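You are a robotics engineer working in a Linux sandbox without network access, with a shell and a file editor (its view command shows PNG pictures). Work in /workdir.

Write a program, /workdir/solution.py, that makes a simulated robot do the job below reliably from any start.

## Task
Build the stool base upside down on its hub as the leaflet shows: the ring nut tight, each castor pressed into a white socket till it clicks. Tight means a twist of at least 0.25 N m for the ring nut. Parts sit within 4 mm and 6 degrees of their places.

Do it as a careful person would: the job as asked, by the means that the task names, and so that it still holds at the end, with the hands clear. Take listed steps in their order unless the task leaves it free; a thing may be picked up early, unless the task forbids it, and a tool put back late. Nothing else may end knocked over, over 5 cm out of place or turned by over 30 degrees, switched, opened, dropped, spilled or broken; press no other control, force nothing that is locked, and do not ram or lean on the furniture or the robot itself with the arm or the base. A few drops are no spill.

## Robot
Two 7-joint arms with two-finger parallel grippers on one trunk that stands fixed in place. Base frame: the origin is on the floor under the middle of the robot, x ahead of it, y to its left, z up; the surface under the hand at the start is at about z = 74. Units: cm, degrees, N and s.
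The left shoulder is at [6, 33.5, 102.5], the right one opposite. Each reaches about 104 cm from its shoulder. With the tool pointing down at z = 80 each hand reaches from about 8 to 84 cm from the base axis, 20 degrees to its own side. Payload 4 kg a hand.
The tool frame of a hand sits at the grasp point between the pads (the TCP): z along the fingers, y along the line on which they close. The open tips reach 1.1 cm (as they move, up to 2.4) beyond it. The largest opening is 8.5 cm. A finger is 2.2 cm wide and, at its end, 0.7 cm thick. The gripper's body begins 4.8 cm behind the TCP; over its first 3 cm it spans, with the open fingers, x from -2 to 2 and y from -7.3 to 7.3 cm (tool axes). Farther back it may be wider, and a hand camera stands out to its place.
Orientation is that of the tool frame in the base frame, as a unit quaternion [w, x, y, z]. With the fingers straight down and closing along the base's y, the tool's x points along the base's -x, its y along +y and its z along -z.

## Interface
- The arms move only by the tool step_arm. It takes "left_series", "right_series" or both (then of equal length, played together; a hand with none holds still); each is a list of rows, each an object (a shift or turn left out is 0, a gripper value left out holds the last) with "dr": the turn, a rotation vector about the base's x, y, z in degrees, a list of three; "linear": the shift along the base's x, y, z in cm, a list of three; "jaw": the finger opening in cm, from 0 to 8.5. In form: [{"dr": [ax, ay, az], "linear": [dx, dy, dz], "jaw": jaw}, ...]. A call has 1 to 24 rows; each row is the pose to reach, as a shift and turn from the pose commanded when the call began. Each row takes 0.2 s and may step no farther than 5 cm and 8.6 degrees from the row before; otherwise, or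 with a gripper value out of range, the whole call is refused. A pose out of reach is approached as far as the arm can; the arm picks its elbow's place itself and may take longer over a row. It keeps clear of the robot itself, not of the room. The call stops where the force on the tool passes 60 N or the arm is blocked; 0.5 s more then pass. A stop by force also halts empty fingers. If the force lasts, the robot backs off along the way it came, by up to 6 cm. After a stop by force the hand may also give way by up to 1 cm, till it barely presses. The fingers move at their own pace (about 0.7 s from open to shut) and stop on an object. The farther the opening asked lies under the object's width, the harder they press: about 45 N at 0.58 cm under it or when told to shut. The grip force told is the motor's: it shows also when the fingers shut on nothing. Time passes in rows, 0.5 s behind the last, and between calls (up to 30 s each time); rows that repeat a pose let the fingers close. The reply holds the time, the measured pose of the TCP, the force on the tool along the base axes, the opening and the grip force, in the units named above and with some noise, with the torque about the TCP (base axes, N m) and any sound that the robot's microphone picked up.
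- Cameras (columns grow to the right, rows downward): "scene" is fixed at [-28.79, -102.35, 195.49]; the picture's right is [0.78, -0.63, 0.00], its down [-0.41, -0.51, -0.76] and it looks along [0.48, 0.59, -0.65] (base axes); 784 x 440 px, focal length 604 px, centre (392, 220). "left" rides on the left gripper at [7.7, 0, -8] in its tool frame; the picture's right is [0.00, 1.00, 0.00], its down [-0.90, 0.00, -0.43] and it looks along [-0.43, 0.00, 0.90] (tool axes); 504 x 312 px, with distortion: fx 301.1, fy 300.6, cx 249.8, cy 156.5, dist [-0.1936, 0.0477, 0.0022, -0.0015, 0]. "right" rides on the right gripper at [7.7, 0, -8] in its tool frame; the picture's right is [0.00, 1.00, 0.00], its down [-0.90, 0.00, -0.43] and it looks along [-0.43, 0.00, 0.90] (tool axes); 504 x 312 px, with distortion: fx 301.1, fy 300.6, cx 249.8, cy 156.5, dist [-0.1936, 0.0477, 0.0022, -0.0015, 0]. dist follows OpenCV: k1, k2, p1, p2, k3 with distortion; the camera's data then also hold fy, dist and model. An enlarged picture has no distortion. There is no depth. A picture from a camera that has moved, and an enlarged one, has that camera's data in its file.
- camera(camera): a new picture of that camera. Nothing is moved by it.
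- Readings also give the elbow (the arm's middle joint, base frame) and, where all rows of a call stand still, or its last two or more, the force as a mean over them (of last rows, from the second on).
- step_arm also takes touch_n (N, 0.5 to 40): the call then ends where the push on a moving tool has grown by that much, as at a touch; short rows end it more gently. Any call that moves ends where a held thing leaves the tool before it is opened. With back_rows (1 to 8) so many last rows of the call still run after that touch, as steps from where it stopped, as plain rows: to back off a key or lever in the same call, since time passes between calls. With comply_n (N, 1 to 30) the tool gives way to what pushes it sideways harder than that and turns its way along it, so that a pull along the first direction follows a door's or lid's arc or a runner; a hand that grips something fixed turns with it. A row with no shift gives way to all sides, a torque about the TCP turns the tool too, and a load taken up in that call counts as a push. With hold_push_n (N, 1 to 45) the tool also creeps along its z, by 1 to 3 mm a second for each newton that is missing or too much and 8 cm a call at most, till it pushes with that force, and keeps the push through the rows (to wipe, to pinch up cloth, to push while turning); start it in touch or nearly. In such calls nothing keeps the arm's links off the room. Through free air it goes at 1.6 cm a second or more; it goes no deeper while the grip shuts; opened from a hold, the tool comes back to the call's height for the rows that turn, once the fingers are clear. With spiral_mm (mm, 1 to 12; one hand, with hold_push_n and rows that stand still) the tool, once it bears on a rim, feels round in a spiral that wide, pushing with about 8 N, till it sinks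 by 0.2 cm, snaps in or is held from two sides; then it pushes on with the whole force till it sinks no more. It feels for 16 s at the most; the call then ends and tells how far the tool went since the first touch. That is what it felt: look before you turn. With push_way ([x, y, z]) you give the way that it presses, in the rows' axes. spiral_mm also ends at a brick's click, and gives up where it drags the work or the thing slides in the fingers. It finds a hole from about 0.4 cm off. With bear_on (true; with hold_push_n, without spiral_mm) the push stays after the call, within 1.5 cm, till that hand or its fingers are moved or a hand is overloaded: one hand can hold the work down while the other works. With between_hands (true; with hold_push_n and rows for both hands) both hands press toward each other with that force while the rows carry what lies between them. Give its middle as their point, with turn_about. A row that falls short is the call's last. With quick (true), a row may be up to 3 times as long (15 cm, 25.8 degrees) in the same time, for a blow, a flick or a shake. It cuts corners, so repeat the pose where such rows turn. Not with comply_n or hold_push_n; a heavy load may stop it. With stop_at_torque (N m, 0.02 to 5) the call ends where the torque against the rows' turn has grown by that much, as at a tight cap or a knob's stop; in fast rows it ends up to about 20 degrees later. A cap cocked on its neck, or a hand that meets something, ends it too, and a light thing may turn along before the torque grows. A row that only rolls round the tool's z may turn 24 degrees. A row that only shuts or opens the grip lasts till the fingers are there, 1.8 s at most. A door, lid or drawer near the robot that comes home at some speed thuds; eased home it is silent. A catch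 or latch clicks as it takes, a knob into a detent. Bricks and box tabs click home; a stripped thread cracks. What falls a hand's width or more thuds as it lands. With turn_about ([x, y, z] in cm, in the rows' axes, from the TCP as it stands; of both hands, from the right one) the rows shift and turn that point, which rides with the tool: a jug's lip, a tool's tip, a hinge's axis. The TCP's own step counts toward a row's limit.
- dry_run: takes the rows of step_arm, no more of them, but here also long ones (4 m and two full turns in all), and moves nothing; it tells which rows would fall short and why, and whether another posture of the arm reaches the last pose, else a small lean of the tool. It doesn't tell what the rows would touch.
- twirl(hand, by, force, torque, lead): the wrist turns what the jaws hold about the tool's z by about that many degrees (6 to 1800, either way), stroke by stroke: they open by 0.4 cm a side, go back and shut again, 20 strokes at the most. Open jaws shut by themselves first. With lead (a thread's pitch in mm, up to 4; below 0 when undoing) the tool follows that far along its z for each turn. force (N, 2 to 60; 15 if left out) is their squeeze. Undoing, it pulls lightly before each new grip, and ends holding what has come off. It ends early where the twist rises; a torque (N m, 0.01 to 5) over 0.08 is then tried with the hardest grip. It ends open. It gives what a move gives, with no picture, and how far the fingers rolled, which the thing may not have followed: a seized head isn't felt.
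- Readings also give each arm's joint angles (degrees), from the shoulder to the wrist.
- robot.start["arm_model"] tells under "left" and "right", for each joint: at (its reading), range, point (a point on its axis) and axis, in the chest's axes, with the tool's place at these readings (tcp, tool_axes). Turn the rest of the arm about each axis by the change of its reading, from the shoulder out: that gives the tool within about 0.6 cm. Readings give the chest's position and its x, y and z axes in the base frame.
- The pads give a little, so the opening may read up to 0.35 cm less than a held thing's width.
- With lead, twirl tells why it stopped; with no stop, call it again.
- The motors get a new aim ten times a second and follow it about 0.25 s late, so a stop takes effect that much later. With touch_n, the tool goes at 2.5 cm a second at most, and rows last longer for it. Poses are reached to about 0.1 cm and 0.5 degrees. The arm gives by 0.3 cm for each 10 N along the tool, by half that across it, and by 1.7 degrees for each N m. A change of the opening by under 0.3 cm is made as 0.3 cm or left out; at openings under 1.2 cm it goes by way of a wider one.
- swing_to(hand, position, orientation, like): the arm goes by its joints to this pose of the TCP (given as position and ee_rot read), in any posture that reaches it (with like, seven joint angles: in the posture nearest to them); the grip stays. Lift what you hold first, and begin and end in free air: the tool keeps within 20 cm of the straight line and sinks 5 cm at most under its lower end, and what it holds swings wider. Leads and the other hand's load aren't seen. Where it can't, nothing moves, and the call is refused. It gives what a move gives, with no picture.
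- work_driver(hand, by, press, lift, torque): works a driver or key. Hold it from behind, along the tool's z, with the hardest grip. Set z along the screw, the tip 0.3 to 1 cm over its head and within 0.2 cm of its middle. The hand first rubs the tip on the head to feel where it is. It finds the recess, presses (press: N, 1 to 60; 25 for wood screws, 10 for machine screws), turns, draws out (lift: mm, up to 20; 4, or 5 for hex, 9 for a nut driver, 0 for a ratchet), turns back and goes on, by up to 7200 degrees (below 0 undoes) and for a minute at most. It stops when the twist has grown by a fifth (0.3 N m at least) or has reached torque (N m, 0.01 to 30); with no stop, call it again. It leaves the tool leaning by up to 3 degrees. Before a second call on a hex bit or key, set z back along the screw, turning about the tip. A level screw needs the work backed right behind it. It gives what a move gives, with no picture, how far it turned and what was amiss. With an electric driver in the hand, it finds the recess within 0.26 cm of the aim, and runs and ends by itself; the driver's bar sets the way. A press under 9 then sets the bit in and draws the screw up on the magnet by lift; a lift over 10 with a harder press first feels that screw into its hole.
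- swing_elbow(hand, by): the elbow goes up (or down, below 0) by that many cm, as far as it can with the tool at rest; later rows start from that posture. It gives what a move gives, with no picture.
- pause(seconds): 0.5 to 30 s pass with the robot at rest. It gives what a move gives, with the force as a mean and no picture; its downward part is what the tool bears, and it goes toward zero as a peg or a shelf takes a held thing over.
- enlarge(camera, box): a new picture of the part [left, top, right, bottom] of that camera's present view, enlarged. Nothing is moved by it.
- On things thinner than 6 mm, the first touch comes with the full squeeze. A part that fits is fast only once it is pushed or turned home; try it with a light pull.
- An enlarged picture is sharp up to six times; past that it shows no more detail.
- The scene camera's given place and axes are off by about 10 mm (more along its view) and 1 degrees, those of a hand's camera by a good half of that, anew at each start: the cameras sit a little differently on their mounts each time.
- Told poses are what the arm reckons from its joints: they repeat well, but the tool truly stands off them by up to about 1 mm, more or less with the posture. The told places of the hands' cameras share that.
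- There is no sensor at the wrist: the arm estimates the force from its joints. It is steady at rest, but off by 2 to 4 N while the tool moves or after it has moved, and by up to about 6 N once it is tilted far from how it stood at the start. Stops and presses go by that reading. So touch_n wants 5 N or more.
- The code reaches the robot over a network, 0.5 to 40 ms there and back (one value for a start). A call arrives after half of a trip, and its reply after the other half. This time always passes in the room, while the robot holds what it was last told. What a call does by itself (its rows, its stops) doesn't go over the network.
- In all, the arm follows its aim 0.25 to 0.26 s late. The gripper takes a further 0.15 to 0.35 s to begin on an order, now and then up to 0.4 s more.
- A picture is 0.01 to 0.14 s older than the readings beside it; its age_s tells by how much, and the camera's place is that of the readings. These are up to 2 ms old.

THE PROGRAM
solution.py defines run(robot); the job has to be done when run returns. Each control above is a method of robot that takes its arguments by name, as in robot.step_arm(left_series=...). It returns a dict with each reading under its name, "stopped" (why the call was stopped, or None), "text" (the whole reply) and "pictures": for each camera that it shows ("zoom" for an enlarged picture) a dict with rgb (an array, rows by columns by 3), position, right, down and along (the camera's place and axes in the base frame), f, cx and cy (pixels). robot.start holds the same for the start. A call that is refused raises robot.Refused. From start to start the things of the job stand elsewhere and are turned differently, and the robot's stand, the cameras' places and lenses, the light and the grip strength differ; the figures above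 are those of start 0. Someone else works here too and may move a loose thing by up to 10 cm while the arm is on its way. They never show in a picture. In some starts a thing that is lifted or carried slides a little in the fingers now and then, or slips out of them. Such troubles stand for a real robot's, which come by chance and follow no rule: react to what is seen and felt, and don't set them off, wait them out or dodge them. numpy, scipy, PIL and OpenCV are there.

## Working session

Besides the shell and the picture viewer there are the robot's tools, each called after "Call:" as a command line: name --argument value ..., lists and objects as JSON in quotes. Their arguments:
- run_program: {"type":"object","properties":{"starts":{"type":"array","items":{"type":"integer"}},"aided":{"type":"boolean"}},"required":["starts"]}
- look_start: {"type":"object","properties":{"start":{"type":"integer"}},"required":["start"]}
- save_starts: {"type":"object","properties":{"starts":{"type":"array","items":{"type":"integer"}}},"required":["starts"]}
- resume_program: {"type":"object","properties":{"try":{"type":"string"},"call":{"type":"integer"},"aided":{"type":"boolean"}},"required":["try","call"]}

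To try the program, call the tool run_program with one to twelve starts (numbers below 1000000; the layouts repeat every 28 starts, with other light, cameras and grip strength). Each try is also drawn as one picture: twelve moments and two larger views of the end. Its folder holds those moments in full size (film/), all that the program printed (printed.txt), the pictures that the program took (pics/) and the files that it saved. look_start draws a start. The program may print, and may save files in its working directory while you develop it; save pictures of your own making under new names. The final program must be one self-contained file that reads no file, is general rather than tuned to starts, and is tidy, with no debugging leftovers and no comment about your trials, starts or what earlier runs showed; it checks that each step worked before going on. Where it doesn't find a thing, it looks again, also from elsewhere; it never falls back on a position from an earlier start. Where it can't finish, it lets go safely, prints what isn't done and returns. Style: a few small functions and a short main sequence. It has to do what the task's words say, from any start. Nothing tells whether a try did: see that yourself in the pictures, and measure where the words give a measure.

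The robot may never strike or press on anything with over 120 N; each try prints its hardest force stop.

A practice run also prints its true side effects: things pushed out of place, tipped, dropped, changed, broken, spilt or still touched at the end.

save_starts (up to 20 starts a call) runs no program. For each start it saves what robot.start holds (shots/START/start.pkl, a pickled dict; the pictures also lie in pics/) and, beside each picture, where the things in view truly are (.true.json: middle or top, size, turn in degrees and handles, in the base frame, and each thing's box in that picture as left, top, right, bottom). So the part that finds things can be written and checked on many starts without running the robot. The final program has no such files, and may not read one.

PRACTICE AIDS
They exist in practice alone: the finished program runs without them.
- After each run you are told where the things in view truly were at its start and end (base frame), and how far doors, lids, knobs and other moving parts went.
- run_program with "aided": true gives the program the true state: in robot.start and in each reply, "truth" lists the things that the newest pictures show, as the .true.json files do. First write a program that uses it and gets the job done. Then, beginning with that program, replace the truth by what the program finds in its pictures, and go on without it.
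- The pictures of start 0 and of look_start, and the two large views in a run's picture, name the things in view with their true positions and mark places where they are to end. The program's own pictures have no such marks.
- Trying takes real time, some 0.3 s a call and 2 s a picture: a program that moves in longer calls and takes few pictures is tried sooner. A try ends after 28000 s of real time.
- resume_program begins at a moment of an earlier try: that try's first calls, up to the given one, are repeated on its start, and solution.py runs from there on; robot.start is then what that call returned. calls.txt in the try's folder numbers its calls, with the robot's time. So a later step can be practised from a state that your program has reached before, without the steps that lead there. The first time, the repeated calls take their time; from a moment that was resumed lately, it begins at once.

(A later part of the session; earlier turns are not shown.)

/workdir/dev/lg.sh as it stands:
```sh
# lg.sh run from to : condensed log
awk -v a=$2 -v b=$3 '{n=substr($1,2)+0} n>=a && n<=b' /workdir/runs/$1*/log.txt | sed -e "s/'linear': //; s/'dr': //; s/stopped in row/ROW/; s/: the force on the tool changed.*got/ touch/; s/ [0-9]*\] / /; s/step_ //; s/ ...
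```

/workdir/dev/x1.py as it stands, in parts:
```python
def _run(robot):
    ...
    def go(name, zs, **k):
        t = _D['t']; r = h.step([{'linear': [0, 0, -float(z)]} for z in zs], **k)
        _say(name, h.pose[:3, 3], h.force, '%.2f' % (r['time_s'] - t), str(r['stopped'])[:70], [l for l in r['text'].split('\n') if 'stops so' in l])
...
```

View /workdir/v/a.png

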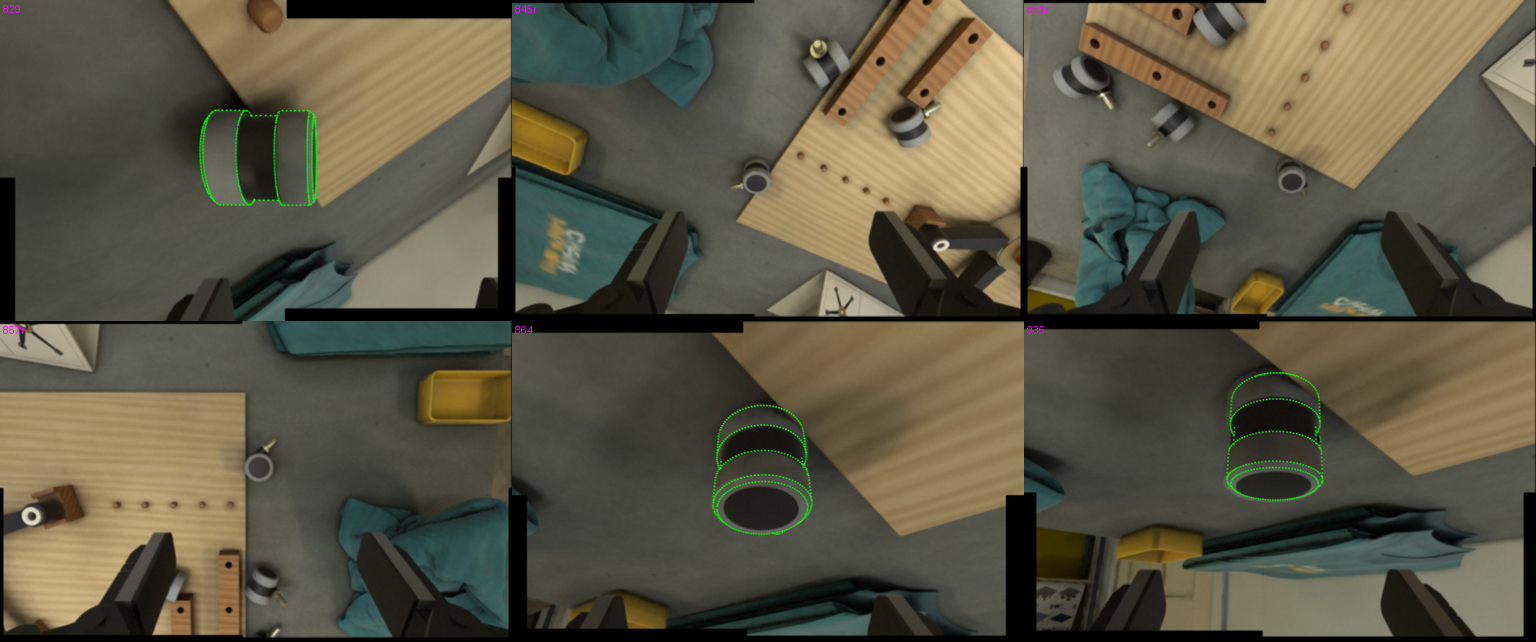

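View /workdir/v/b.png

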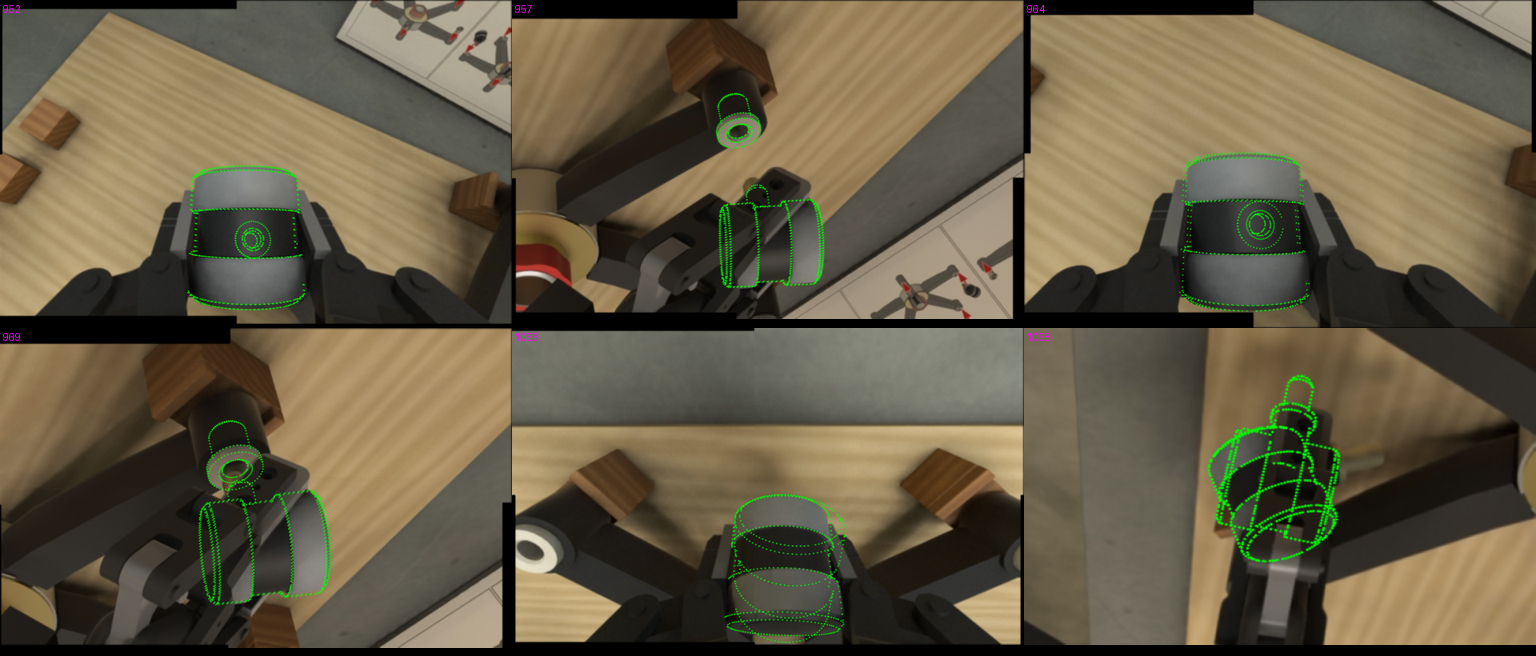

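```bash
cd /workdir && cat src/40_view.py src/45_find.py
```

```text
# ---------------------------------------------------------------- pictures

MARGIN = 32         # pixels of padding round the tables of a view


def colours_at(image, pixels):
    return cv2.remap(image, *np.float32(pixels).transpose(2, 0, 1), cv2.INTER_LINEAR, borderMode=cv2.BORDER_REPLICATE)


class View:
    """What a hand's camera shows, joined from enlarged pictures, with the fingers masked."""

    def __init__(self, hand, tiles):
        self.hand, self.tool, self.gap = hand, hand.pose, hand.gap
        self.screens = [(fingers(round(self.gap, 1)), self.tool)]
        self.told = frame(tiles[0]["position"], [tiles[0][key] for key in ("right", "down", "along")])
        self.f = tiles[0]["f"]
        corners = np.array([(np.array([(0, 0), t["rgb"].shape[1::-1]]) - (t["cx"], t["cy"])) * self.f / t["f"] for t in tiles])
        self.centre = -corners[:, 0].min(0) - 0.5
        self.size = np.round(corners[:, 1].max(0) - corners[:, 0].min(0)).astype(int)
        rgb, shown = np.zeros((*self.size[::-1], 3), np.float32), np.zeros(self.size[::-1], bool)
        for tile in tiles:
            scale = self.f / tile["f"]
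            warp = np.c_[scale * np.eye(2), self.centre - scale * (np.array([tile["cx"], tile["cy"]]) - 0.5)]
            part = cv2.warpAffine(np.dstack([tile["rgb"], np.ones(tile["rgb"].shape[:2])]).astype(np.float32), warp, self.size)
            new, part = part[..., 3] > 0.99, part[..., :3]
            both = shown & new & (part.min(2) > 15)
            rgb[new] = part[new] * (np.median(rgb[both] / part[both]) if both.any() else 1)
            shown |= new
        self.image = cv2.GaussianBlur(np.sqrt(rgb * 255), (0, 0), 1)
        self.shown = cv2.erode(shown.astype(np.uint8), np.ones((9, 9)), borderValue=0)
        self.clear, self.tables = self.shown.copy(), {}
        for piece in finger_corners(self.gap):
            outline = cv2.convexHull(self.pixels(put(inv(self.camera) @ self.tool, piece)).astype(np.int32))
            cv2.fillConvexPoly(self.clear, outline, 0)
            cv2.polylines(self.clear, [outline], True, 0, int(self.f / 50))

    @property
    def camera(self):
        return self.told @ self.hand.mount

    def pixels(self, seen):
        """The pixels of points in the camera's frame."""
        return seen[..., :2] / np.maximum(seen[..., 2:], 1) * self.f + self.centre

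    def project(self, T, edges):
        """For edge samples in the frame T: their pixels, the ways across them in the picture, and their places for the camera."""
        M = inv(self.camera) @ T
        seen = put(M, edges[:, :3])
        return self.pixels(seen), unit(np.cross(edges[:, 3:6] @ M[:3, :3].T, seen)[:, :2]), seen

    def sample(self, picture, points):
        """What a map of the view holds at these points of the room, and which of them are in clear sight."""
        u, v = np.clip(self.pixels(put(inv(self.camera), points)), 0, self.size - 1).astype(int).T
        return picture[v, u], self.clear[v, u] > 0

    def table(self, level):
        """Maps, at 1 / 2**level size, of the evidence in per cent for an edge in each of eight directions."""
        if level not in self.tables:
            image, fine = self.image, max(level - 2, 0)
            for _ in range(fine):
                image = cv2.pyrDown(image)
            gx, gy = (cv2.Sobel(image, -1, *k) / 8 for k in ((1, 0), (0, 1)))
            xx, yy, xy = (gx * gx).sum(2), (gy * gy).sum(2), (gx * gy).sum(2)
            way, strength = np.arctan2(2 * xy, xx - yy) / 2, (xx + yy) / (xx + yy + 40)
            step = 2 ** (level - fine)
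            edges = np.array([cv2.GaussianBlur(cv2.dilate(strength * np.cos(way - k * np.pi / 8) ** 8, np.ones((step + 1,) * 2))
                                               [::step, ::step], (0, 0), 0.7) for k in range(8)])
            evidence = (edges - edges.mean(0) - 0.04) * self.clear[::2 ** level, ::2 ** level]
            self.tables[level] = np.pad(np.int8(np.round(100 * evidence)), ((0, 0), (MARGIN, MARGIN), (MARGIN, MARGIN)))
        return self.tables[level]

    def lookup(self, seen, ways, tolerance):
        """The table for a tolerance in cm, its scale, and where in it edges at these places of the camera's frame fall."""
        level = int(np.clip(np.round(np.log2(tolerance * self.f / norm(seen[0].mean(0)))), 1, 5))
        table = self.table(level)
        u, v = np.moveaxis(self.pixels(seen) / 2 ** level + MARGIN + 0.5, -1, 0).astype(int)
        return table, 2 ** level, np.ravel_multi_index((ways, v, u), table.shape, mode="clip")

    def nearest_edges(self, at, across, reach):
        """From each pixel, how far along its line the likeliest edge is, and how clear that is."""
        steps = np.arange(-reach - 2, reach + 3)
        line = at[:, None] + across[:, None] * steps[:, None]
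        profile = sum(colours_at(self.image, line + aside * across[:, None, ::-1] * (1, -1)) for aside in (-1.5, 0, 1.5))
        slope = norm(profile[:, 2:] - profile[:, :-2], axis=2) / 6
        a, b, c = slope[:, :-2], slope[:, 1:-1], slope[:, 2:]
        off = steps[2:-2] + np.clip((a - c) / np.minimum(2 * (a - 2 * b + c), -1e-6), -0.5, 0.5)
        strength = np.where((b >= a) & (b >= c) & (b > 1.5), b / (b + 5), 0)
        best = np.arange(len(at)), (strength * np.exp(-(off / (0.7 * reach)) ** 2)).argmax(1)
        return off[best], strength[best]


# ---------------------------------------------------------------- finding things

@lru_cache(None)
def template(shape, sight):
    """Evenly spread samples (place, direction, length) of the outline that is seen from one side."""
    spacing = shape.radius / 25
    seen = shape.outline(shape.middle + 30 * SIGHTS[sight], spacing)
    picked = np.append(seen, 0)[np.linspace(0, len(seen) - 1, 96).astype(int)]
    return np.float32(np.c_[shape.edges[picked, :6], np.full(96, shape.edges[seen, 12].clip(spacing).sum() / 96)])


def directions(along, seen):
    """Which of the eight directions in the picture edges have that run along these ways at these places of a camera's frame."""
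    across = np.cross(along, seen)
    return np.round(np.arctan2(across[..., 1], across[..., 0]) * (8 / np.pi)).astype(int) % 8


def lookups(shape, poses, view, tolerance, stride=1):
    """A view's table at this tolerance, its scale, where in it the samples of each pose fall, and their weight."""
    M = inv(view.camera) @ poses
    middle, turn = put(M, shape.middle), M[:, :3, :3].transpose(0, 2, 1)
    sights, which = np.unique((-np.einsum("nij,nj->ni", turn, middle) @ SIGHTS.T).argmax(1), return_inverse=True)
    samples = np.array([template(shape, sight)[::stride] for sight in sights])[which]
    seen = put(M, samples[..., :3])
    return *view.lookup(seen, directions(samples[..., 3:6] @ turn, seen), tolerance), samples[:, 0, 6] * stride


def rate(shape, poses, views, tolerance):
    """The evidence for each pose in the views."""
    found = [lookups(shape, poses, view, tolerance) for view in views]
    return sum(table.take(index).sum(1) * weight for table, _, index, weight in found)


def scan(shape, turns, places, views, tolerance):
    """The evidence for each of the turns at each place."""
    evidence = np.zeros((len(places), len(turns)), np.float32)
    cell = min(norm(view.camera[:3, 3] - places.mean(0)) for view in views) / 6
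    cells = np.unique((places - places.min(0)) // cell, axis=0, return_inverse=True)[1].ravel()
    for k in range(cells.max() + 1):
        group = np.flatnonzero(cells == k)
        middle = places[group].mean(0)
        for view in views:
            pixels = view.pixels(put(inv(view.camera), np.vstack([middle, places[group]])))
            if (abs(pixels[0] / view.size - 0.5) < 0.6).all():
                table, scale, index, weight = lookups(shape, pose(middle) @ turns, view, tolerance, 2)
                shifts = np.round((pixels[1:] - pixels[0]) / scale).astype(int) @ (1, table.shape[2])
                shifts, which = np.unique(shifts, return_inverse=True)
                evidence[group] += np.array([table.take(index + shift, mode="clip").sum(1) * weight for shift in shifts])[which]
    return evidence


def settle(shape, poses, views, tolerance, plausible=lambda poses: 1):
    """The best pose that a random search finds round the given ones."""
    for size in tolerance * np.geomspace(1.3, 0.4, 5):
        poses = poses[np.argsort(-rate(shape, poses, views, size) * plausible(poses))[:8]]
        steps = random.normal(size=(2, 240, 3)) * random.uniform(0.2, 1, (2, 240, 1)) * size
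        steps[:, :8] = 0
        poses = poses[np.arange(240) % len(poses)] @ pose(shape.middle) @ pose(steps[0], steps[1] * 110 / shape.radius) @ pose(-shape.middle)
    return poses[np.argmax(rate(shape, poses, views, 0.4 * tolerance) * plausible(poses))]


def in_line(view, point, radius, things):
    """Those of the things that may hide a ball round a point."""
    eye = view.camera[:3, 3]
    middles = np.reshape([put(T, shape.middle) for shape, T in things], (-1, 3)) - eye
    along = np.clip(middles @ unit(point - eye), 0, norm(point - eye))
    return [thing for thing, off in zip(things, norm(middles - np.outer(along, unit(point - eye)), axis=1)) if off < radius + thing[0].radius]


def visible_edges(shape, T, view, others, spacing=None):
    """The samples of a shape's edges that are in the picture and hidden by nothing known."""
    eye = view.camera[:3, 3]
    local_eye = put(inv(T), eye)
    edges = shape.edges[shape.outline(local_eye, spacing or max(3 * norm(local_eye - shape.middle) / view.f, shape.radius / 45))]
    u, v = np.clip(view.pixels(put(inv(view.camera) @ T, edges[:, :3])), 0, view.size - 1).astype(int).T
    edges = edges[view.shown[v, u] > 0]
    for other, place in [] if others is None else in_line(view, put(T, shape.middle), shape.radius, [*view.screens, *others]):
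        edges = edges[~other.hides(put(inv(place) @ T, edges[:, :3]), put(inv(place), eye), 0.05)]
    return edges


def fit(shape, T, views, others=(), reach=0.25, trust=(1, 1, 1, 10, 10, 10), axes=np.eye(4)):
    """Draw a pose onto the edges of the views; also gives the share of its outline that lies on edges.

    The trust tells how far off it may be, in cm and degrees, along and about the given axes."""
    prior, axes = T, np.kron(np.eye(2), axes[:3, :3])
    stiffness = axes @ np.diag(1 / np.square(trust)) @ axes.T
    for turn, span in enumerate(reach * 0.7 ** np.arange(7)):
        if turn % 4 == 0:
            samples = [(view, edges) for view in views if len(edges := visible_edges(shape, T, view, others)) > 5]
        middle = put(T, shape.middle)
        H, g = stiffness.copy(), stiffness @ np.r_[put(prior, shape.middle) - middle, turn_between(T, prior)]
        hits = []
        for view, edges in samples:
            at, across, seen = view.project(T, edges)
            pixel = seen[:, 2] / view.f
            steps = max(3, int(span / pixel.mean()))
            off, strength = view.nearest_edges(at, across, steps)
            normal = np.c_[across, -np.sum(across * seen[:, :2], 1) / seen[:, 2]] @ view.camera[:3, :3].T
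            J = np.c_[normal, np.radians(np.cross(put(T, edges[:, :3]) - middle, normal))]
            weight = strength / (1 + (off / (0.3 * steps)) ** 2) ** 2 / (pixel + 0.04) ** 2
            H, g = H + J.T @ (J * weight[:, None]), g + J.T @ (weight * off * pixel)
            hits += list((abs(off) < np.maximum(1.3, 0.04 / pixel)) & (strength > 0.3))
        step = np.linalg.solve(H, g)
        T = pose(step[:3]) @ turned_about(T, middle, step[3:])
    return T, float(sum(hits)) / (len(hits) + 5)


def best(fits):
    return max(fits, key=lambda found: found[1])


def track(shape, T, views, others, trust, axes=np.eye(4)):
    """Like fit, but first searches at random all round the pose, two or three times as far as it is trusted."""
    trust, middle, guides = np.array(trust, float), put(T, shape.middle), []
    for view in views:
        if len(edges := visible_edges(shape, T, view, others)) > 5:
            edges, M = edges[::len(edges) // 100 + 1], inv(view.camera) @ T
            guides.append((view, edges[:, :3], directions(edges[:, 3:6] @ M[:3, :3].T, put(M, edges[:, :3]))))
    steps, spread = np.zeros((1, 6)), max(*trust[:3], *np.radians(trust[3:]) * shape.radius / 2)
    for size in np.geomspace(1.3, 0.07 / spread, 6):
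        steps = np.vstack([steps, steps[np.arange(700) % len(steps)] + random.normal(size=(700, 6)) * size])
        poses = pose(middle) @ pose((steps * trust)[:, :3] @ axes[:3, :3].T, (steps * trust)[:, 3:] @ axes[:3, :3].T) @ pose(-middle) @ T
        evidence = -0.6 * len(guides) * np.sum(steps ** 2, 1)
        for view, points, ways in guides:
            table, _, index = view.lookup(put(inv(view.camera) @ poses, points), ways, 0.55 * size * spread)
            evidence += table.take(index).mean(1)
        order = np.argsort(-evidence)[:30]
        steps = steps[order]
    return best(fit(shape, start, views, others, reach, trust, axes) for start, reach in ((poses[order[0]], 0.12), (T, 0.3)))


def aligned(view, shape, T, others, trust=0.2):
    """A view shifted so that it shows a shape just at this pose, if it shows it at all."""
    seen, support = track(shape, T, [view], others, (trust, trust, trust, 0.1, 0.1, 0.1))
    view = copy(view)
    if support > 0.4:
        view.told = pose((T - seen)[:3, 3]) @ view.told
    return view


def lattice(low, high, step):
    return np.stack(np.meshgrid(*[np.arange(a, b + 1e-6, step) for a, b in zip(low, high)]), -1).reshape(-1, 3)


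def pads_seen(view):
    """The middle of the finger pads in a view's camera frame, or None where they don't stand out."""
    pads = Shape(*map(hull, finger_corners(view.gap)[::4]))
    fits = [fit(pads, view.tool @ pose(shift * Z), [view], None, 0.2, (1, 1, 1, 0.3, 0.3, 0.3)) for shift in (-0.3, 0, 0.3)]
    T, support = best(fits)
    return put(inv(view.camera), T[:3, 3]) if support > 0.7 else None


def calibrate(hub, sightings):
    """Set the cameras' mounts so that the sightings (view, pose) of the hub and of the pads agree; gives the hub's pose."""
    hands = list({view.hand: None for view, _ in sightings})
    hubs, pads = [(view, inv(view.camera) @ T) for view, T in sightings], []

    def unpack(x):
        return hub @ pose(x[:3], (0, 0, x[3])), dict(zip(hands, (pose(m[:3], m[3:]) for m in x[4:].reshape(-1, 6))))

    def errors(x):
        (true_hub, mounts), rows = unpack(x), [x[4:] / 0.6]
        for view, seen in hubs:
            T = view.told @ mounts[view.hand] @ seen
            rows += [(T - true_hub)[:3, 3] / 0.06, turn_between(true_hub, T) / 0.25]
        return np.concatenate(rows + [(put(view.told @ mounts[view.hand], seen) - view.tool[:3, 3]) / 0.05 for view, seen in pads])
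    for first in (True, False):
        hub, mounts = unpack(least_squares(errors, np.zeros(4 + 6 * len(hands)), loss="soft_l1").x)
        for hand in hands:
            hand.mount = mounts[hand]
        pads = [(view, seen) for view, _ in hubs if first and (seen := pads_seen(view)) is not None]
    return hub


def about(point, turns):
    return pose(point) @ turns @ pose(-np.asarray(point))


def clearance(points, things, limit=3.0):
    """The distance, up to a limit, from each point to the nearest of the things (shape, pose)."""
    flat = points.reshape(-1, 3)
    gaps, low, high = np.full(len(flat), float(limit)), flat.min(0), flat.max(0)
    for shape, T in things:
        middle = put(T, shape.middle)
        if norm(middle - np.clip(middle, low, high)) < shape.radius + limit:
            local = put(inv(T), flat)
            near = np.flatnonzero(((local > shape.low - limit) & (local < shape.high + limit)).all(1))
            gaps[near] = np.minimum(gaps[near], shape.distance(local[near]))
    return gaps.reshape(points.shape[:-1])


def plausible(shape, poses, things):
    """A factor that is 1 for poses that rest on the things, and less for those that reach into them or float."""
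    gap = clearance(put(poses, shape.skin[::1 if len(poses) == 1 else 4]), things, 1).min(1)
    gap = np.minimum(gap, clearance(put(poses, shape.corners), things, 1).min(1))
    return np.clip(np.minimum(1.3 + 1.5 * gap, 1.15 - 0.4 * gap), 0.01, 1)


STEM_LINE = np.outer(np.linspace(-1.7, -0.2, 6), Z)
STEM_TURNS = about(WHEEL, spin(X, [0, 180])[:, None] @ spin(Y, np.arange(0, 360, 3)))


def gleam(poses, views):
    """How much of a thin bright streak the views show along the stem of a castor in each pose."""
    total, points = 0, put(poses, STEM_LINE).reshape(-1, 3)
    for view in views:
        eye = view.camera[:3, 3]
        size = int(0.45 * view.f / norm(eye - points.mean(0)))
        dot = cv2.getStructuringElement(cv2.MORPH_ELLIPSE, (2 * size + 1,) * 2)
        streaks = cv2.morphologyEx(view.image.mean(2), cv2.MORPH_TOPHAT, dot)
        bright, clear = view.sample(cv2.blur(np.minimum(streaks, 40), (size + 1,) * 2), points)
        way = unit(eye - points)[:, None] * np.arange(0.5, 7, 0.3)[:, None]
        local = put(inv(poses[0]), (points[:, None] + way).reshape(-1, 3)).reshape(way.shape) - WHEEL
        hidden = ((np.hypot(local[..., 0], local[..., 2]) < 2.1) & (abs(local[..., 1]) < 2.2)).any(1)
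        total = total + ((bright - 3) * (clear & ~hidden)).reshape(len(poses), -1).mean(1)
    return total / len(views)


def stem_guesses(T, views, things, hub):
    """A castor, either way round, turned about its axle till its stem is in a hole of the rails or where the views show it."""
    for poses in T @ STEM_TURNS:
        to_hole = norm(put(poses, -2.1 * Z)[:, None] - put(hub, RAIL_HOLES), axis=-1).min(1)
        gap = clearance(put(poses, STEM_LINE), things, 2).min(1)
        likely = (gleam(poses, views) + 3) * np.interp(gap, (0.05, 0.3, 0.5, 0.8), (0, 1, 1, 0.7))
        yield poses[to_hole.argmin() if to_hole.min() < 0.55 else likely.argmax()]


def stem_evidence(poses, views, things):
    """For a castor in each pose, how many cm of the outline of its stem the views show, less those they belie."""
    evidence = np.zeros(len(poses))
    for view in views:
        axle = put(poses[0], WHEEL)
        others, step = in_line(view, axle, 5, things) + [(WHEELS, poses[0])], 0.06 * view.f / norm(view.camera[:3, 3] - axle)
        image = cv2.GaussianBlur(view.image, (0, 0), 0.4 * step)
        for i, T in enumerate(poses):
            if len(edges := visible_edges(STEM, T, view, others, 0.15)):
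                at, across, _ = view.project(T, edges)
                along = across[:, ::-1] * (1, -1)
                colours = colours_at(image, at[:, None] + step * np.stack([across, -across, along, -along], 1))
                over, by = norm(colours[:, ::2] - colours[:, 1::2], axis=2).T
                evidence[i] += 0.15 * np.sum((over - by) / (over + by + 10) - 0.2)
    return evidence


def with_stem(T, views, things):
    """A castor turned about its axle, or end for end, if close views clearly show its stem elsewhere."""
    poses, views = (T @ STEM_TURNS).reshape(-1, 4, 4), [aligned(view, WHEELS, T, things) for view in views]
    sunk = np.maximum(0.25 - clearance(put(poses, STEM_LINE), things, 1).min(1), 0)
    evidence = stem_evidence(poses, views, things) - 4 * sunk
    if evidence.max() < evidence[0] + 0.8:
        return T
    return fit(CASTOR.shape, poses[evidence.argmax()], views, things, 0.12, (0.1, 0.1, 0.1, 2, 2, 2))[0]


def tidied(kind, T):
    """A socket that seems to stand nearly upright does so quite; a lying one, being round, is taken to lie on its -y side."""
    if kind is not SOCKET:
        return T
    if abs(T[2, 2]) > 0.9:
        return turned_about(T, put(T, kind.shape.middle), np.degrees(np.cross(T[:3, 2], Z * np.sign(T[2, 2]))))
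    return T @ spin(Z, -np.degrees(np.arctan2(T[2, 0], T[2, 1])))


def polish(kind, poses, views, things, hub):
    """The best fit near the given poses, and its support."""
    shape, tolerance = kind.shape, kind.tolerance
    fits = [fit(shape, settle(shape, poses, views, tolerance), views, things, 0.6 * tolerance)]
    if kind is CASTOR and fits[0][1] > 0.35:
        fits = [fit(shape, T, views, things, 0.12, (1, 1, 1, 2, 2, 2)) for T in stem_guesses(fits[0][0], views, things, hub)]
    return best((T, support * plausible(shape, T[None], things)[0]) for T, support in fits)


def colour_maps(kind, views, hub):
    """For each view that has the board in it: the view, and where it shows the kind's colour as judged against the board's."""
    for view in views:
        board, clear = view.sample(view.image, put(hub, lattice((-18, -43, BOARD), (21, 43, BOARD), 1)))
        if clear.sum() > 40:
            r, g, b = np.moveaxis(2 * np.log((view.image + 1) / np.percentile(board[clear], 60, axis=0)), 2, 0)
            yield view, np.float32(kind.colour((r + g + b) / 3, r - b, r - g))


def coloured(kind, points, maps):
    """Which of the points have the kind's colour close by in most views."""
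    votes, voters = np.zeros(len(points)), np.zeros(len(points))
    for view, match in maps:
        size = int(1.3 * kind.shape.radius.clip(0, 3.5) * view.f / norm(view.camera[:3, 3] - points, axis=1).min())
        match, clear = view.sample(cv2.blur(match, (size, size)), points)
        votes, voters = votes + (match > 0.08) * clear, voters + clear
    return votes > 0.6 * voters


def colour_share(kind, T, maps):
    """How much of a part at this pose has the kind's colour in the views."""
    match, clear = np.hstack([view.sample(match, put(T, kind.shape.skin)) for view, match in maps])
    return match @ clear / (clear.sum() + 1)


def search(kind, views, low, high, things, hub):
    """Yields the fits of a kind in a region, roughly the likeliest first; what the caller adds to the things is left out."""
    shape = kind.shape
    places = lattice((*low[:2], hub[2, 3] + TABLE), high, 1.5 * kind.tolerance)
    middles = places + put(kind.turns[0], shape.middle)
    maps = list(colour_maps(kind, views, hub))
    keep = np.flatnonzero(coloured(kind, middles, maps))
    keep = keep[clearance(middles[keep], things, shape.radius + 1) < shape.radius + 0.5] if len(keep) else keep
    if not len(keep):
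        return
    places, middles, evidence = places[keep], middles[keep], scan(shape, kind.turns, places[keep], views, kind.tolerance)
    peaks = evidence.max(1) / (1 + sum(view.sample(view.clear, middles)[1] for view in views))
    while True:
        peaks[clearance(middles, things, 1) < -0.2] = 0
        if peaks.max() <= 0:
            return
        near = np.flatnonzero(norm(places[:, :2] - places[peaks.argmax(), :2], axis=1) < 0.3 * shape.radius + 0.8)
        seeing = [view for view in views if (abs(view.pixels(put(inv(view.camera), middles[peaks.argmax()])) / view.size - 0.5) < 0.5).all()]
        poses, value = pose(places[near[evidence[near].argmax(0)]]) @ kind.turns, evidence[near].max(0)
        fits = []
        for rest in range(kind.rests.max() + 1):
            left = kind.rests == rest
            for _ in range(2):
                if left.any() and seeing and not any(support > 0.72 for _, support in fits):
                    first = np.flatnonzero(left)[value[left].argmax()]
                    alike = left & (np.einsum("nij,ij->n", poses[:, :3, :3], poses[first, :3, :3]) > 2.5)
                    fits.append(polish(kind, poses[alike], seeing, things, hub))
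                    left &= ~alike
        peaks[near] = 0
        known = [put(T, shape.middle) for other, T in things if other is shape]
        fits = [(T, support) for T, support in fits
                if colour_share(kind, T, maps) > 0.15 and all(norm(put(T, shape.middle) - middle) > 1.3 for middle in known)]
        if fits:
            yield best(fits)


def hub_near(view, low, high, yaws):
    """The best fit of the hub in a region."""
    places, turns = lattice(low, high, 0.6), spin(Z, yaws)
    evidence, fits = scan(HUB, turns, places, [view], 0.45), []
    while len(fits) < 4 and evidence.max() > 0:
        order = np.argsort(-evidence.max(1))[:8]
        poses = pose(places[order]) @ turns[evidence[order].argmax(1)]
        fits.append(fit(HUB, settle(HUB, poses, [view], 0.35), [view]))
        evidence[norm(places - places[order[0]], axis=1) < 4] = 0
    return best(fits + [(None, 0)])
```

```bash
cd /workdir/dev; bash lg.sh 037_start63 835 885 230 | grep -v "track aligned\|spot \(plate\|ring\|leg\)"; grep -h "TROUBLE\|aside" ../runs/037_start63/log.txt | cut -c1-200;  bash lg.sh 037_start63 1030 1140 200 | grep -v "track aligned\|spot \(plate\|ring\|leg\)" | tail -22
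```

```text
[835 1178s r 4 {[0.0, 0.0, 6.5], [0.0, 0.0, 0.0]} -> [84.88 10.46 91.49] g 5.47 F [-0.6 0.1 2.8] q 
[836 1179s r 1 {'jaw': 8.5} -> [84.95 10.46 91.58] g 8.47 F [-1.1 0.1 3.1] q 
[836 1179s FETCH castor
[837 1184s r swing 0 -> [ 56.32 -22.57 108.99] g 8.47 F [0.2 1.7 2. ] q [ -6 20 0 81 -31 74 -95] 
[838 1194s l swing 0 -> [52.47 12.57 93. ] g 8.47 F [ 0.2 -0.3 -2.8] q [ 1 32 -3 97 -41 56 111] 
[839 1195s l 3 {[-0.02, -0.02, -8.75], [-0.24, -0.18, -0.18]} -> [52.39 12.54 84.24] g 8.47 F [ 1.3 -0.3 -3.1] q 
[846 1198s track inspect castor [844] sup 0.86 moved [ 0.01 0.01 -0.02] [-0.3 1.4 -0.1]
[846 1198s stem [0. 0. 0.]
[847 1201s l 1 {'jaw': 5.6} -> [52.41 12.49 84.27] g 5.6 F [ 1.5 -0.3 -3.2] q 
[848 1201s l 1 {[0.07, 0.08, -3.04], [0.11, 1.53, -0.15]} -> [52.56 12.63 81.18] g 5.6 F [ 0.4 -0.9 -2.8] q 
[849 1203s l 7 {[-0.08, -0.06, -3.45], [-0.04, -0.01, 0.34]} {'touch_n': 12} -> [52.41 12.51 77.75] g 5.6 F [ 0.3 -2.3 -2.8] q 
[850 1205s l 1 {'jaw': 0.0} -> [52.38 12.52 77.76] g 4.2 F [ 0.4 -2.3 -2.8] q 
[851 1206s l 3 {[0.1, 0.05, 1.97], [-0.04, 0.04, -0.02]} -> [52.53 12.6 79.75] g 4.2 F [ 0.9 -1.7 -6.2] q 
[852 1208s l 5 {[-0.05, -0.03, 4.48], [-0.14, -0.01, 0.08]} -> [52.4 12.57 84.26] g 4.2 F [ 0.7 -1.5 -4.2] q 
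[853 1209s l 3 {[0.0, 0.0, 8.74], [0.0, 0.0, 0.0]} -> [52.52 12.62 92.96] g 2.89 F [ 0.5 -3.2 -3.7] q heard: thud | ROW 3 (left hand): the held thing left the tool; the commanded pose is now the measured one
[853 1209s TROUBLE fit_castor: the left hand was stopped: ROW 3 (left hand): the held thing left the tool; the commanded pose is now the measured one
[855 1212s l 1 {'jaw': 1.3} -> [52.51 12.61 92.97] g 1.27 F [ 0.4 -3.3 -3.5] q 
[856 1226s l swing 0 -> [ 43.28 17.98 100.43] g 1.27 F [ 0.4 -0.2 -1.2] q [ 66 17 57 102 -17 65 -153] 
[857 1228s l 1 {'jaw': 8.5} -> [ 43.28 17.98 100.43] g 8.51 F [ 0.3 -0.2 -1.2] q 
[863 1236s l swing 0 -> [ 43.69 13.2 117.81] g 8.51 F [ 0.1 0.1 -2.5] q [ 59 -2 35 89 -6 70 -37] 
[864 1242s l swing 0 -> [ 47.16 3.37 100.45] g 8.51 F [-0.9 -1.5 -0.4] q [38 29 -1 75 5 76 80] 
[870 1247s l swing 0 -> [ 49.11 8.56 111.89] g 8.51 F [ 0.6 1. -2.3] q [36 10 2 86 8 64 22] 
[871 1251s l swing 0 -> [ 51.42 12.64 102.57] g 8.51 F [ 0.3 0. -0.3] q [ 31 15 1 96 13 52 -37] 
[876 1252s spot castor 22s [(array([ 58.97, -30.46, 79.6 ]), 2), (array([ 52.53, -37.99, 75.85]), 99)]
[876 1252s spot socket 0s []
[877 1269s l swing 0 -> [ 46.21 17.42 100.5 ] g 8.51 F [-0.7 0. -1.1] q [ 57 20 49 97 -18 66 -153] 
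[883 1277s l swing 0 -> [ 47.12 11.17 109.21] g 8.51 F [ 0.6 -0.8 -1.1] q [ 44 12 21 86 -5 71 -32] 
[884 1284s l swing 0 -> [ 48.58 3.88 100.42] g 8.51 F [-0.6 0.7 0.3] q [35 30 -2 74 6 76 91] 
[641 920s 1771] TROUBLE fit_socket: the right arm's swing was stopped: stopped (right hand): the held thing left the tool; the commanded pose is now the measured one
[739 1052s 1960] aside castor True [52.45 12.04 77.  ]
[853 1209s 2177] TROUBLE fit_castor: the left hand was stopped: stopped in row 3 (left hand): the held thing left the tool; the commanded pose is now the measured one
[1138 1745s 2808] TROUBLE fit_castor: the right hand fell short
[1190 1848s 2950] aside castor True [58.47 -8.92 76.96]
[1449 2380s 3661] TROUBLE fit_castor: a castor is missing
[1664 2850s 4187] TROUBLE fit_castor: a castor is missing
[1880 3314s 4718] TROUBLE fit_castor: a castor is missing
[2007 3606s 5048] TROUBLE run:1815 run:1718 persist:1702 fit_castor:1687 _dfetch:1792 fetch:1507 g:1776 look_for:1248 look_round:1222 face:1158 go:1154 travel:1057 reach:984 move:974 step:962 _dcall:1
[1119 1711s track in_fingers castor [1117, 1119] sup 0.82 moved [-0.03 0.01 0. ] [-0.2 0.1 -0.3]
[1119 1711s stem [0. 0. 0.]
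[1119 1711s lined up castor [0. 0. 0.41] r[ 0. 0. -150.7]
[1120 1716s r 12 {[0.03, 0.0, -2.96], [0.49, 0.16, -0.02]} {'touch_n': 10} -> [72.75 -8.04 85.26] g 4.2 F [-1.4 -0.8 9.3] q 
[1120 1716s lower castor r 0.13 [-1.4 -0.8 9.3]
[1121 1719s r 24 {[-1.01, -0.38, -7.2]} {'touch_n': 25} -> [72.68 -8.04 85.15] g 4.2 F [ 0.1 -0.4 5.9] q heard: snap | ROW 10 (right hand): the force on the tool changed by as much as was asked; the c
[1121 1719s press 4
[1122 1720s r 1 {'jaw': 5.5} -> [72.69 -8.02 84.99] g 5.47 F [-0.1 -0.3 3.8] q 
[1123 1721s r 4 {[0.0, 0.0, 6.5], [0.0, 0.0, 0.0]} -> [72.67 -8.03 91.56] g 5.47 F [-0.9 -0.6 3.5] q 
[1124 1722s r 1 {'jaw': 8.5} -> [72.65 -8.03 91.56] g 8.47 F [-1.2 -0.6 4.1] q 
[1124 1722s FETCH castor
[1125 1734s r swing 0 -> [ 64.37 -36.62 93.06] g 8.47 F [ 0.1 -0.3 2.3] q [ -4 60 2 33 -3 105 2] 
[1126 1735s r 3 {[2.88, -0.26, -9.72], [-0.1, -0.18, 0.01]} -> [ 67.26 -36.92 83.32] g 8.47 F [ 0. -2. 3.1] q 
[1133 1737s track inspect castor [1131] sup 0.60 moved [-0.14 -0.07 0.07] [-1.9 2.4 0.1]
[1133 1737s fit with_stem castor [1131, 1133] sup 0.81 moved [-0. 0.02 0. ] [ 0.7 0.3 -0.4]
[1133 1737s stem [ 1. 9. -0.]
[1134 1741s r 1 {'jaw': 5.6} -> [ 67.24 -36.9 83.31] g 5.6 F [ 0.4 -2.1 2.7] q 
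[1135 1742s r 2 {[0.03, -0.02, -2.97], [-0.54, 11.77, -0.11]} -> [ 67.15 -36.85 81.8 ] g 5.6 F [-0.1 -1.3 1.7] q right hand out of reach, approached as far as the arm can: row 2 (row 2: joint 4, 6 at 
[1136 1743s r 1 {[0.12, -0.07, -1.46], [-0.26, 6.43, -0.23]} -> [ 66.99 -36.89 81.71] g 5.6 F [ 1.1 -1.6 1.2] q right hand out of reach, approached as far as the arm can: row 1 (row 1: joint 4, 6 at i
[1137 1744s r 1 {[0.28, -0.03, -1.37], [-0.27, 6.18, -0.23]} -> [ 66.88 -36.84 81.59] g 5.6 F [ 0.4 -0.4 2.4] q right hand out of reach, approached as far as the arm can: row 1 (row 1: joint 4, 6 at i
[1138 1745s r 1 {[0.39, -0.08, -1.25], [-0.03, 5.83, -0.18]} -> [ 66.87 -36.84 81.57] g 5.6 F [ 0.1 -0.7 2. ] q right hand out of reach, approached as far as the arm can: row 1 (row 1: joint 4, 6 at i
[1138 1745s TROUBLE fit_castor: the right hand fell short
```

```bash
cd /workdir/runs; ls -d 0[23]*_start* | awk -F_ '{print $1}' | uniq -c | tr '\n' ' '; echo; for f in 0*/log.txt; do grep -H -B3 "TROUBLE.*left the tool\|TROUBLE.*slipped" $f | grep "left the tool" | grep -v TROUBLE | sed -e "s/'linear': //; s/'dr': //; s/log.txt//; s/(left hand): the held.*//; s/(right hand): the held.*//" | cut -c1-200; done
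```

```text
      1 020       8 021       1 022       1 023       8 024       8 025       9 026       1 028       1 029      10 030      10 031       5 035       8 036      12 037 
021_start0/-[168 270s 419] l step_ 5 {[0.0, 0.0, 14.08], [0.0, 0.0, 0.0]}  -> [56.3  34.99 94.9 ] g 0.0 F [ 0.2 -1.5 -0.3] q  heard: thud | stopped in row 4 
021_start0/-[203 332s 490] l step_ 7 {[0.01, -0.03, 6.57], [0.0, -0.13, -0.07]}  -> [56.09 34.34 85.02] g 0.0 F [ 0.  -0.5  1.3] q  heard: thud | stopped in row 7 
021_start0/-[356 527s 763] l step_ 7 {[-0.04, 0.01, 6.54], [0.11, -0.18, -0.17]}  -> [58.35 25.59 83.13] g 0.0 F [ 0.6  0.  -0.2] q  stopped in row 6 
021_start1/-[1028 1434s 2511] r swing 0   -> [ 58.63 -13.17  98.24] g 2.37 F [2.2 1.1 2.8] q [  4  30  -4  86 -30  56  83] heard: thud | stopped 
021_start2/-[1025 1398s 2324] r swing 0   -> [ 69.95 -28.41  99.14] g 0.0 F [0.3 2.7 0.6] q [  4  48   0  43   0  87 -72] heard: thud | stopped 
021_start2/-[1213 1703s 2842] l swing 0   -> [ 56.17 -14.92  98.27] g 1.28 F [ 0.3  1.7 -1.2] q [ 35  50   2  45 -23  77 -42] heard: thud | stopped 
021_start2/-[1296 1872s 3072] r step_ 5 {[0.0, 0.0, 14.79], [0.0, 0.0, 0.0]}  -> [ 58.57 -19.89  96.18] g 3.07 F [ 0.4  0.5 -1.3] q  heard: thud | stopped in row 5 
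021_start4/-[433 630s 898] l step_ 5 {[0.05, 0.05, -16.99], [-0.15, 0.21, -0.17]}  -> [58.54 18.02 82.05] g 0.0 F [-1.1 -0.7  0.4] q  stopped in row 5 
021_start5/-[824 1146s 1851] r step_ 5 {[0.0, 0.0, 15.44], [0.0, 0.0, 0.0]}  -> [ 54.65 -52.37  99.03] g 3.08 F [ 0.3 -0.3  0.9] q  heard: thud | stopped in row 5 
021_start5/-[880 1234s 1958] r step_ 5 {[0.0, 0.0, 14.62], [0.0, 0.0, 0.0]}  -> [ 64.5  -29.77  86.74] g 0.72 F [ 0.9 -1.9  0. ] q  stopped in row 1 
021_start5/-[1430 2047s 3011] r step_ 6 {[-0.04, 0.0, -18.11], [0.11, 0.05, -0.0]}  -> [ 64.61 -26.88  98.13] g 2.88 F [ 1.5 -2.1  1.8] q  heard: thud | stopped in row 1 
021_start6/-[921 1250s 2066] r swing 0   -> [ 67.35 -13.43 100.42] g 0.4 F [ 1.3 -0.6 -1.7] q [ 21  35   0  67   6  60 -23] heard: thud | stopped 
024_start4/-[1320 2123s 3342] r step_ 3 {[0.06, 0.07, -9.54], [0.04, 0.25, -0.31]}  -> [ 59.03 -23.14  83.45] g 2.48 F [-2.3 -1.1  0.3] q  heard: thud | stopped in row 3 
024_start4/-[1470 2340s 3741] r step_ 3 {[0.0, 0.0, 9.86], [0.0, 0.0, 0.0]}  -> [ 51.59 -52.64  84.96] g 1.55 F [-0.3  2.2 -0.3] q  stopped in row 1 
025_start14/-[115 214s 303] l step_ 7 {[0.03, -0.05, 6.48], [-0.07, -0.08, -0.07]}  -> [68.53 39.93 85.03] g 0.0 F [ 0.9  0.8 -2. ] q  stopped in row 7 
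025_start14/-[1059 1471s 2496] r swing 0   -> [ 71.89 -27.64  90.39] g 0.28 F [ 3.3 -0.5  1.1] q [ 11  40   6  80   7  37 -25] heard: thud | stopped 
025_start5/-[920 1262s 2211] r step_ 7 {[0.09, -0.02, 6.49], [-0.2, 0.08, 0.2]}  -> [ 62.07 -52.15  82.34] g 3.08 F [-1.8 -2.9  1.4] q  stopped in row 6 
026_start31/-[391 556s 862] l step_ 5 {[0.11, 0.03, 4.88], [0.03, -0.13, 0.14]}  -> [82.39 16.46 85.19] g 0.0 F [ 0.1  0.6 -0.8] q  heard: thud | stopped in row 5 
026_start31/-[977 1344s 2160] r step_ 5 {[-0.01, 0.06, 4.39], [-0.31, -0.11, -0.15]}  -> [ 65.61 -35.78  85.95] g 3.07 F [ 0.9  1.2 -0.6] q  stopped in row 5 
026_start32/-[772 1015s 1662] r step_ 5 {[-0.09, 0.04, 4.45], [-0.1, 0.27, 0.2]}  -> [ 65.1  -52.85  81.47] g 1.98 F [ 1.2 -0.4  1.4] q  stopped in row 4 
030_start41/-[282 477s 688] l swing 0   -> [81.2  34.04 95.88] g 0.0 F [ 1.3 -0.1 -0.4] q [   8   62   44   27  -39   84 -126] heard: thud | stopped 
030_start41/-[1055 1518s 2356] r step_ 3 {[0.0, 0.0, 9.89], [0.0, 0.0, 0.0]}  -> [ 58.74 -47.76  93.06] g 2.86 F [0.3 1.5 1.5] q  heard: thud | stopped in row 3 
030_start41/-[1094 1607s 2466] r swing 0   -> [ 68.21 -30.15  91.7 ] g 1.39 F [ 0.   3.5 -0.6] q [-14  41  -6  80 -30  50 -97] heard: thud | stopped 
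036_start23/-[197 306s 445] l step_ 3 {[0.0, 0.0, 8.06], [0.0, 0.0, 0.0]}  -> [56.34 39.85 93.02] g 0.0 F [-0.3 -0.1 -1.3] q  heard: thud | stopped in row 3 
036_start23/-[1146 1635s 2359] r step_ 3 {[0.0, 0.0, 8.61], [0.0, 0.0, 0.0]}  -> [ 55.74 -11.93  93.02] g 2.67 F [ 0.5  0.4 -1.8] q  heard: thud | stopped in row 3 
036_start23/-[1186 1700s 2447] r swing 0   -> [ 68.08 -19.53  94.09] g 3.08 F [ 0.2  2.4 -0.1] q [ 29  58  -1  44  37  91 -95] heard: thud | stopped 
036_start26/-[320 506s 667] l step_ 3 {[0.0, 0.0, 7.55], [0.0, 0.0, 0.0]}  -> [50.23 32.12 92.39] g 0.0 F [ 1.7 -0.3  1.5] q  stopped in row 3 
037_start63/-[641 920s 1771] r swing 0   -> [ 76.9  -12.79  93.04] g 0.0 F [-0.8  3.3  1.5] q [  12   58    0   35   -8   75 -145] stopped 
037_start63/-[853 1209s 2177] l step_ 3 {[0.0, 0.0, 8.74], [0.0, 0.0, 0.0]}  -> [52.52 12.62 92.96] g 2.89 F [ 0.5 -3.2 -3.7] q  heard: thud | stopped in row 3 
037_start64/-[255 375s 732] l step_ 5 {[-0.02, 0.0, 4.49], [0.25, -0.03, -0.27]}  -> [56.24 40.06 84.91] g 0.0 F [-1.2 -1.3 -0.4] q  heard: thud | stopped in row 5 
037_start64/-[997 1415s 2457] r step_ 3 {[0.0, 0.0, 8.51], [0.0, 0.0, 0.0]}  -> [ 68.1  -28.22  84.74] g 2.44 F [ 1.4  0.8 -1.2] q  stopped in row 1 
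037_start67/-[761 1068s 1976] r step_ 5 {[-0.04, 0.05, 4.49], [0.01, 0.03, -0.34]}  -> [ 74.71 -26.42  85.41] g 0.0 F [-1.8 -0.3 -0.2] q  stopped in row 5 
037_start87/-[1008 1407s 2490] l step_ 3 {[0.0, 0.0, 8.86], [0.0, 0.0, 0.0]}  -> [58.62 23.88 87.15] g 1.56 F [ 0.7  3.  -0.7] q  stopped in row 2 
```

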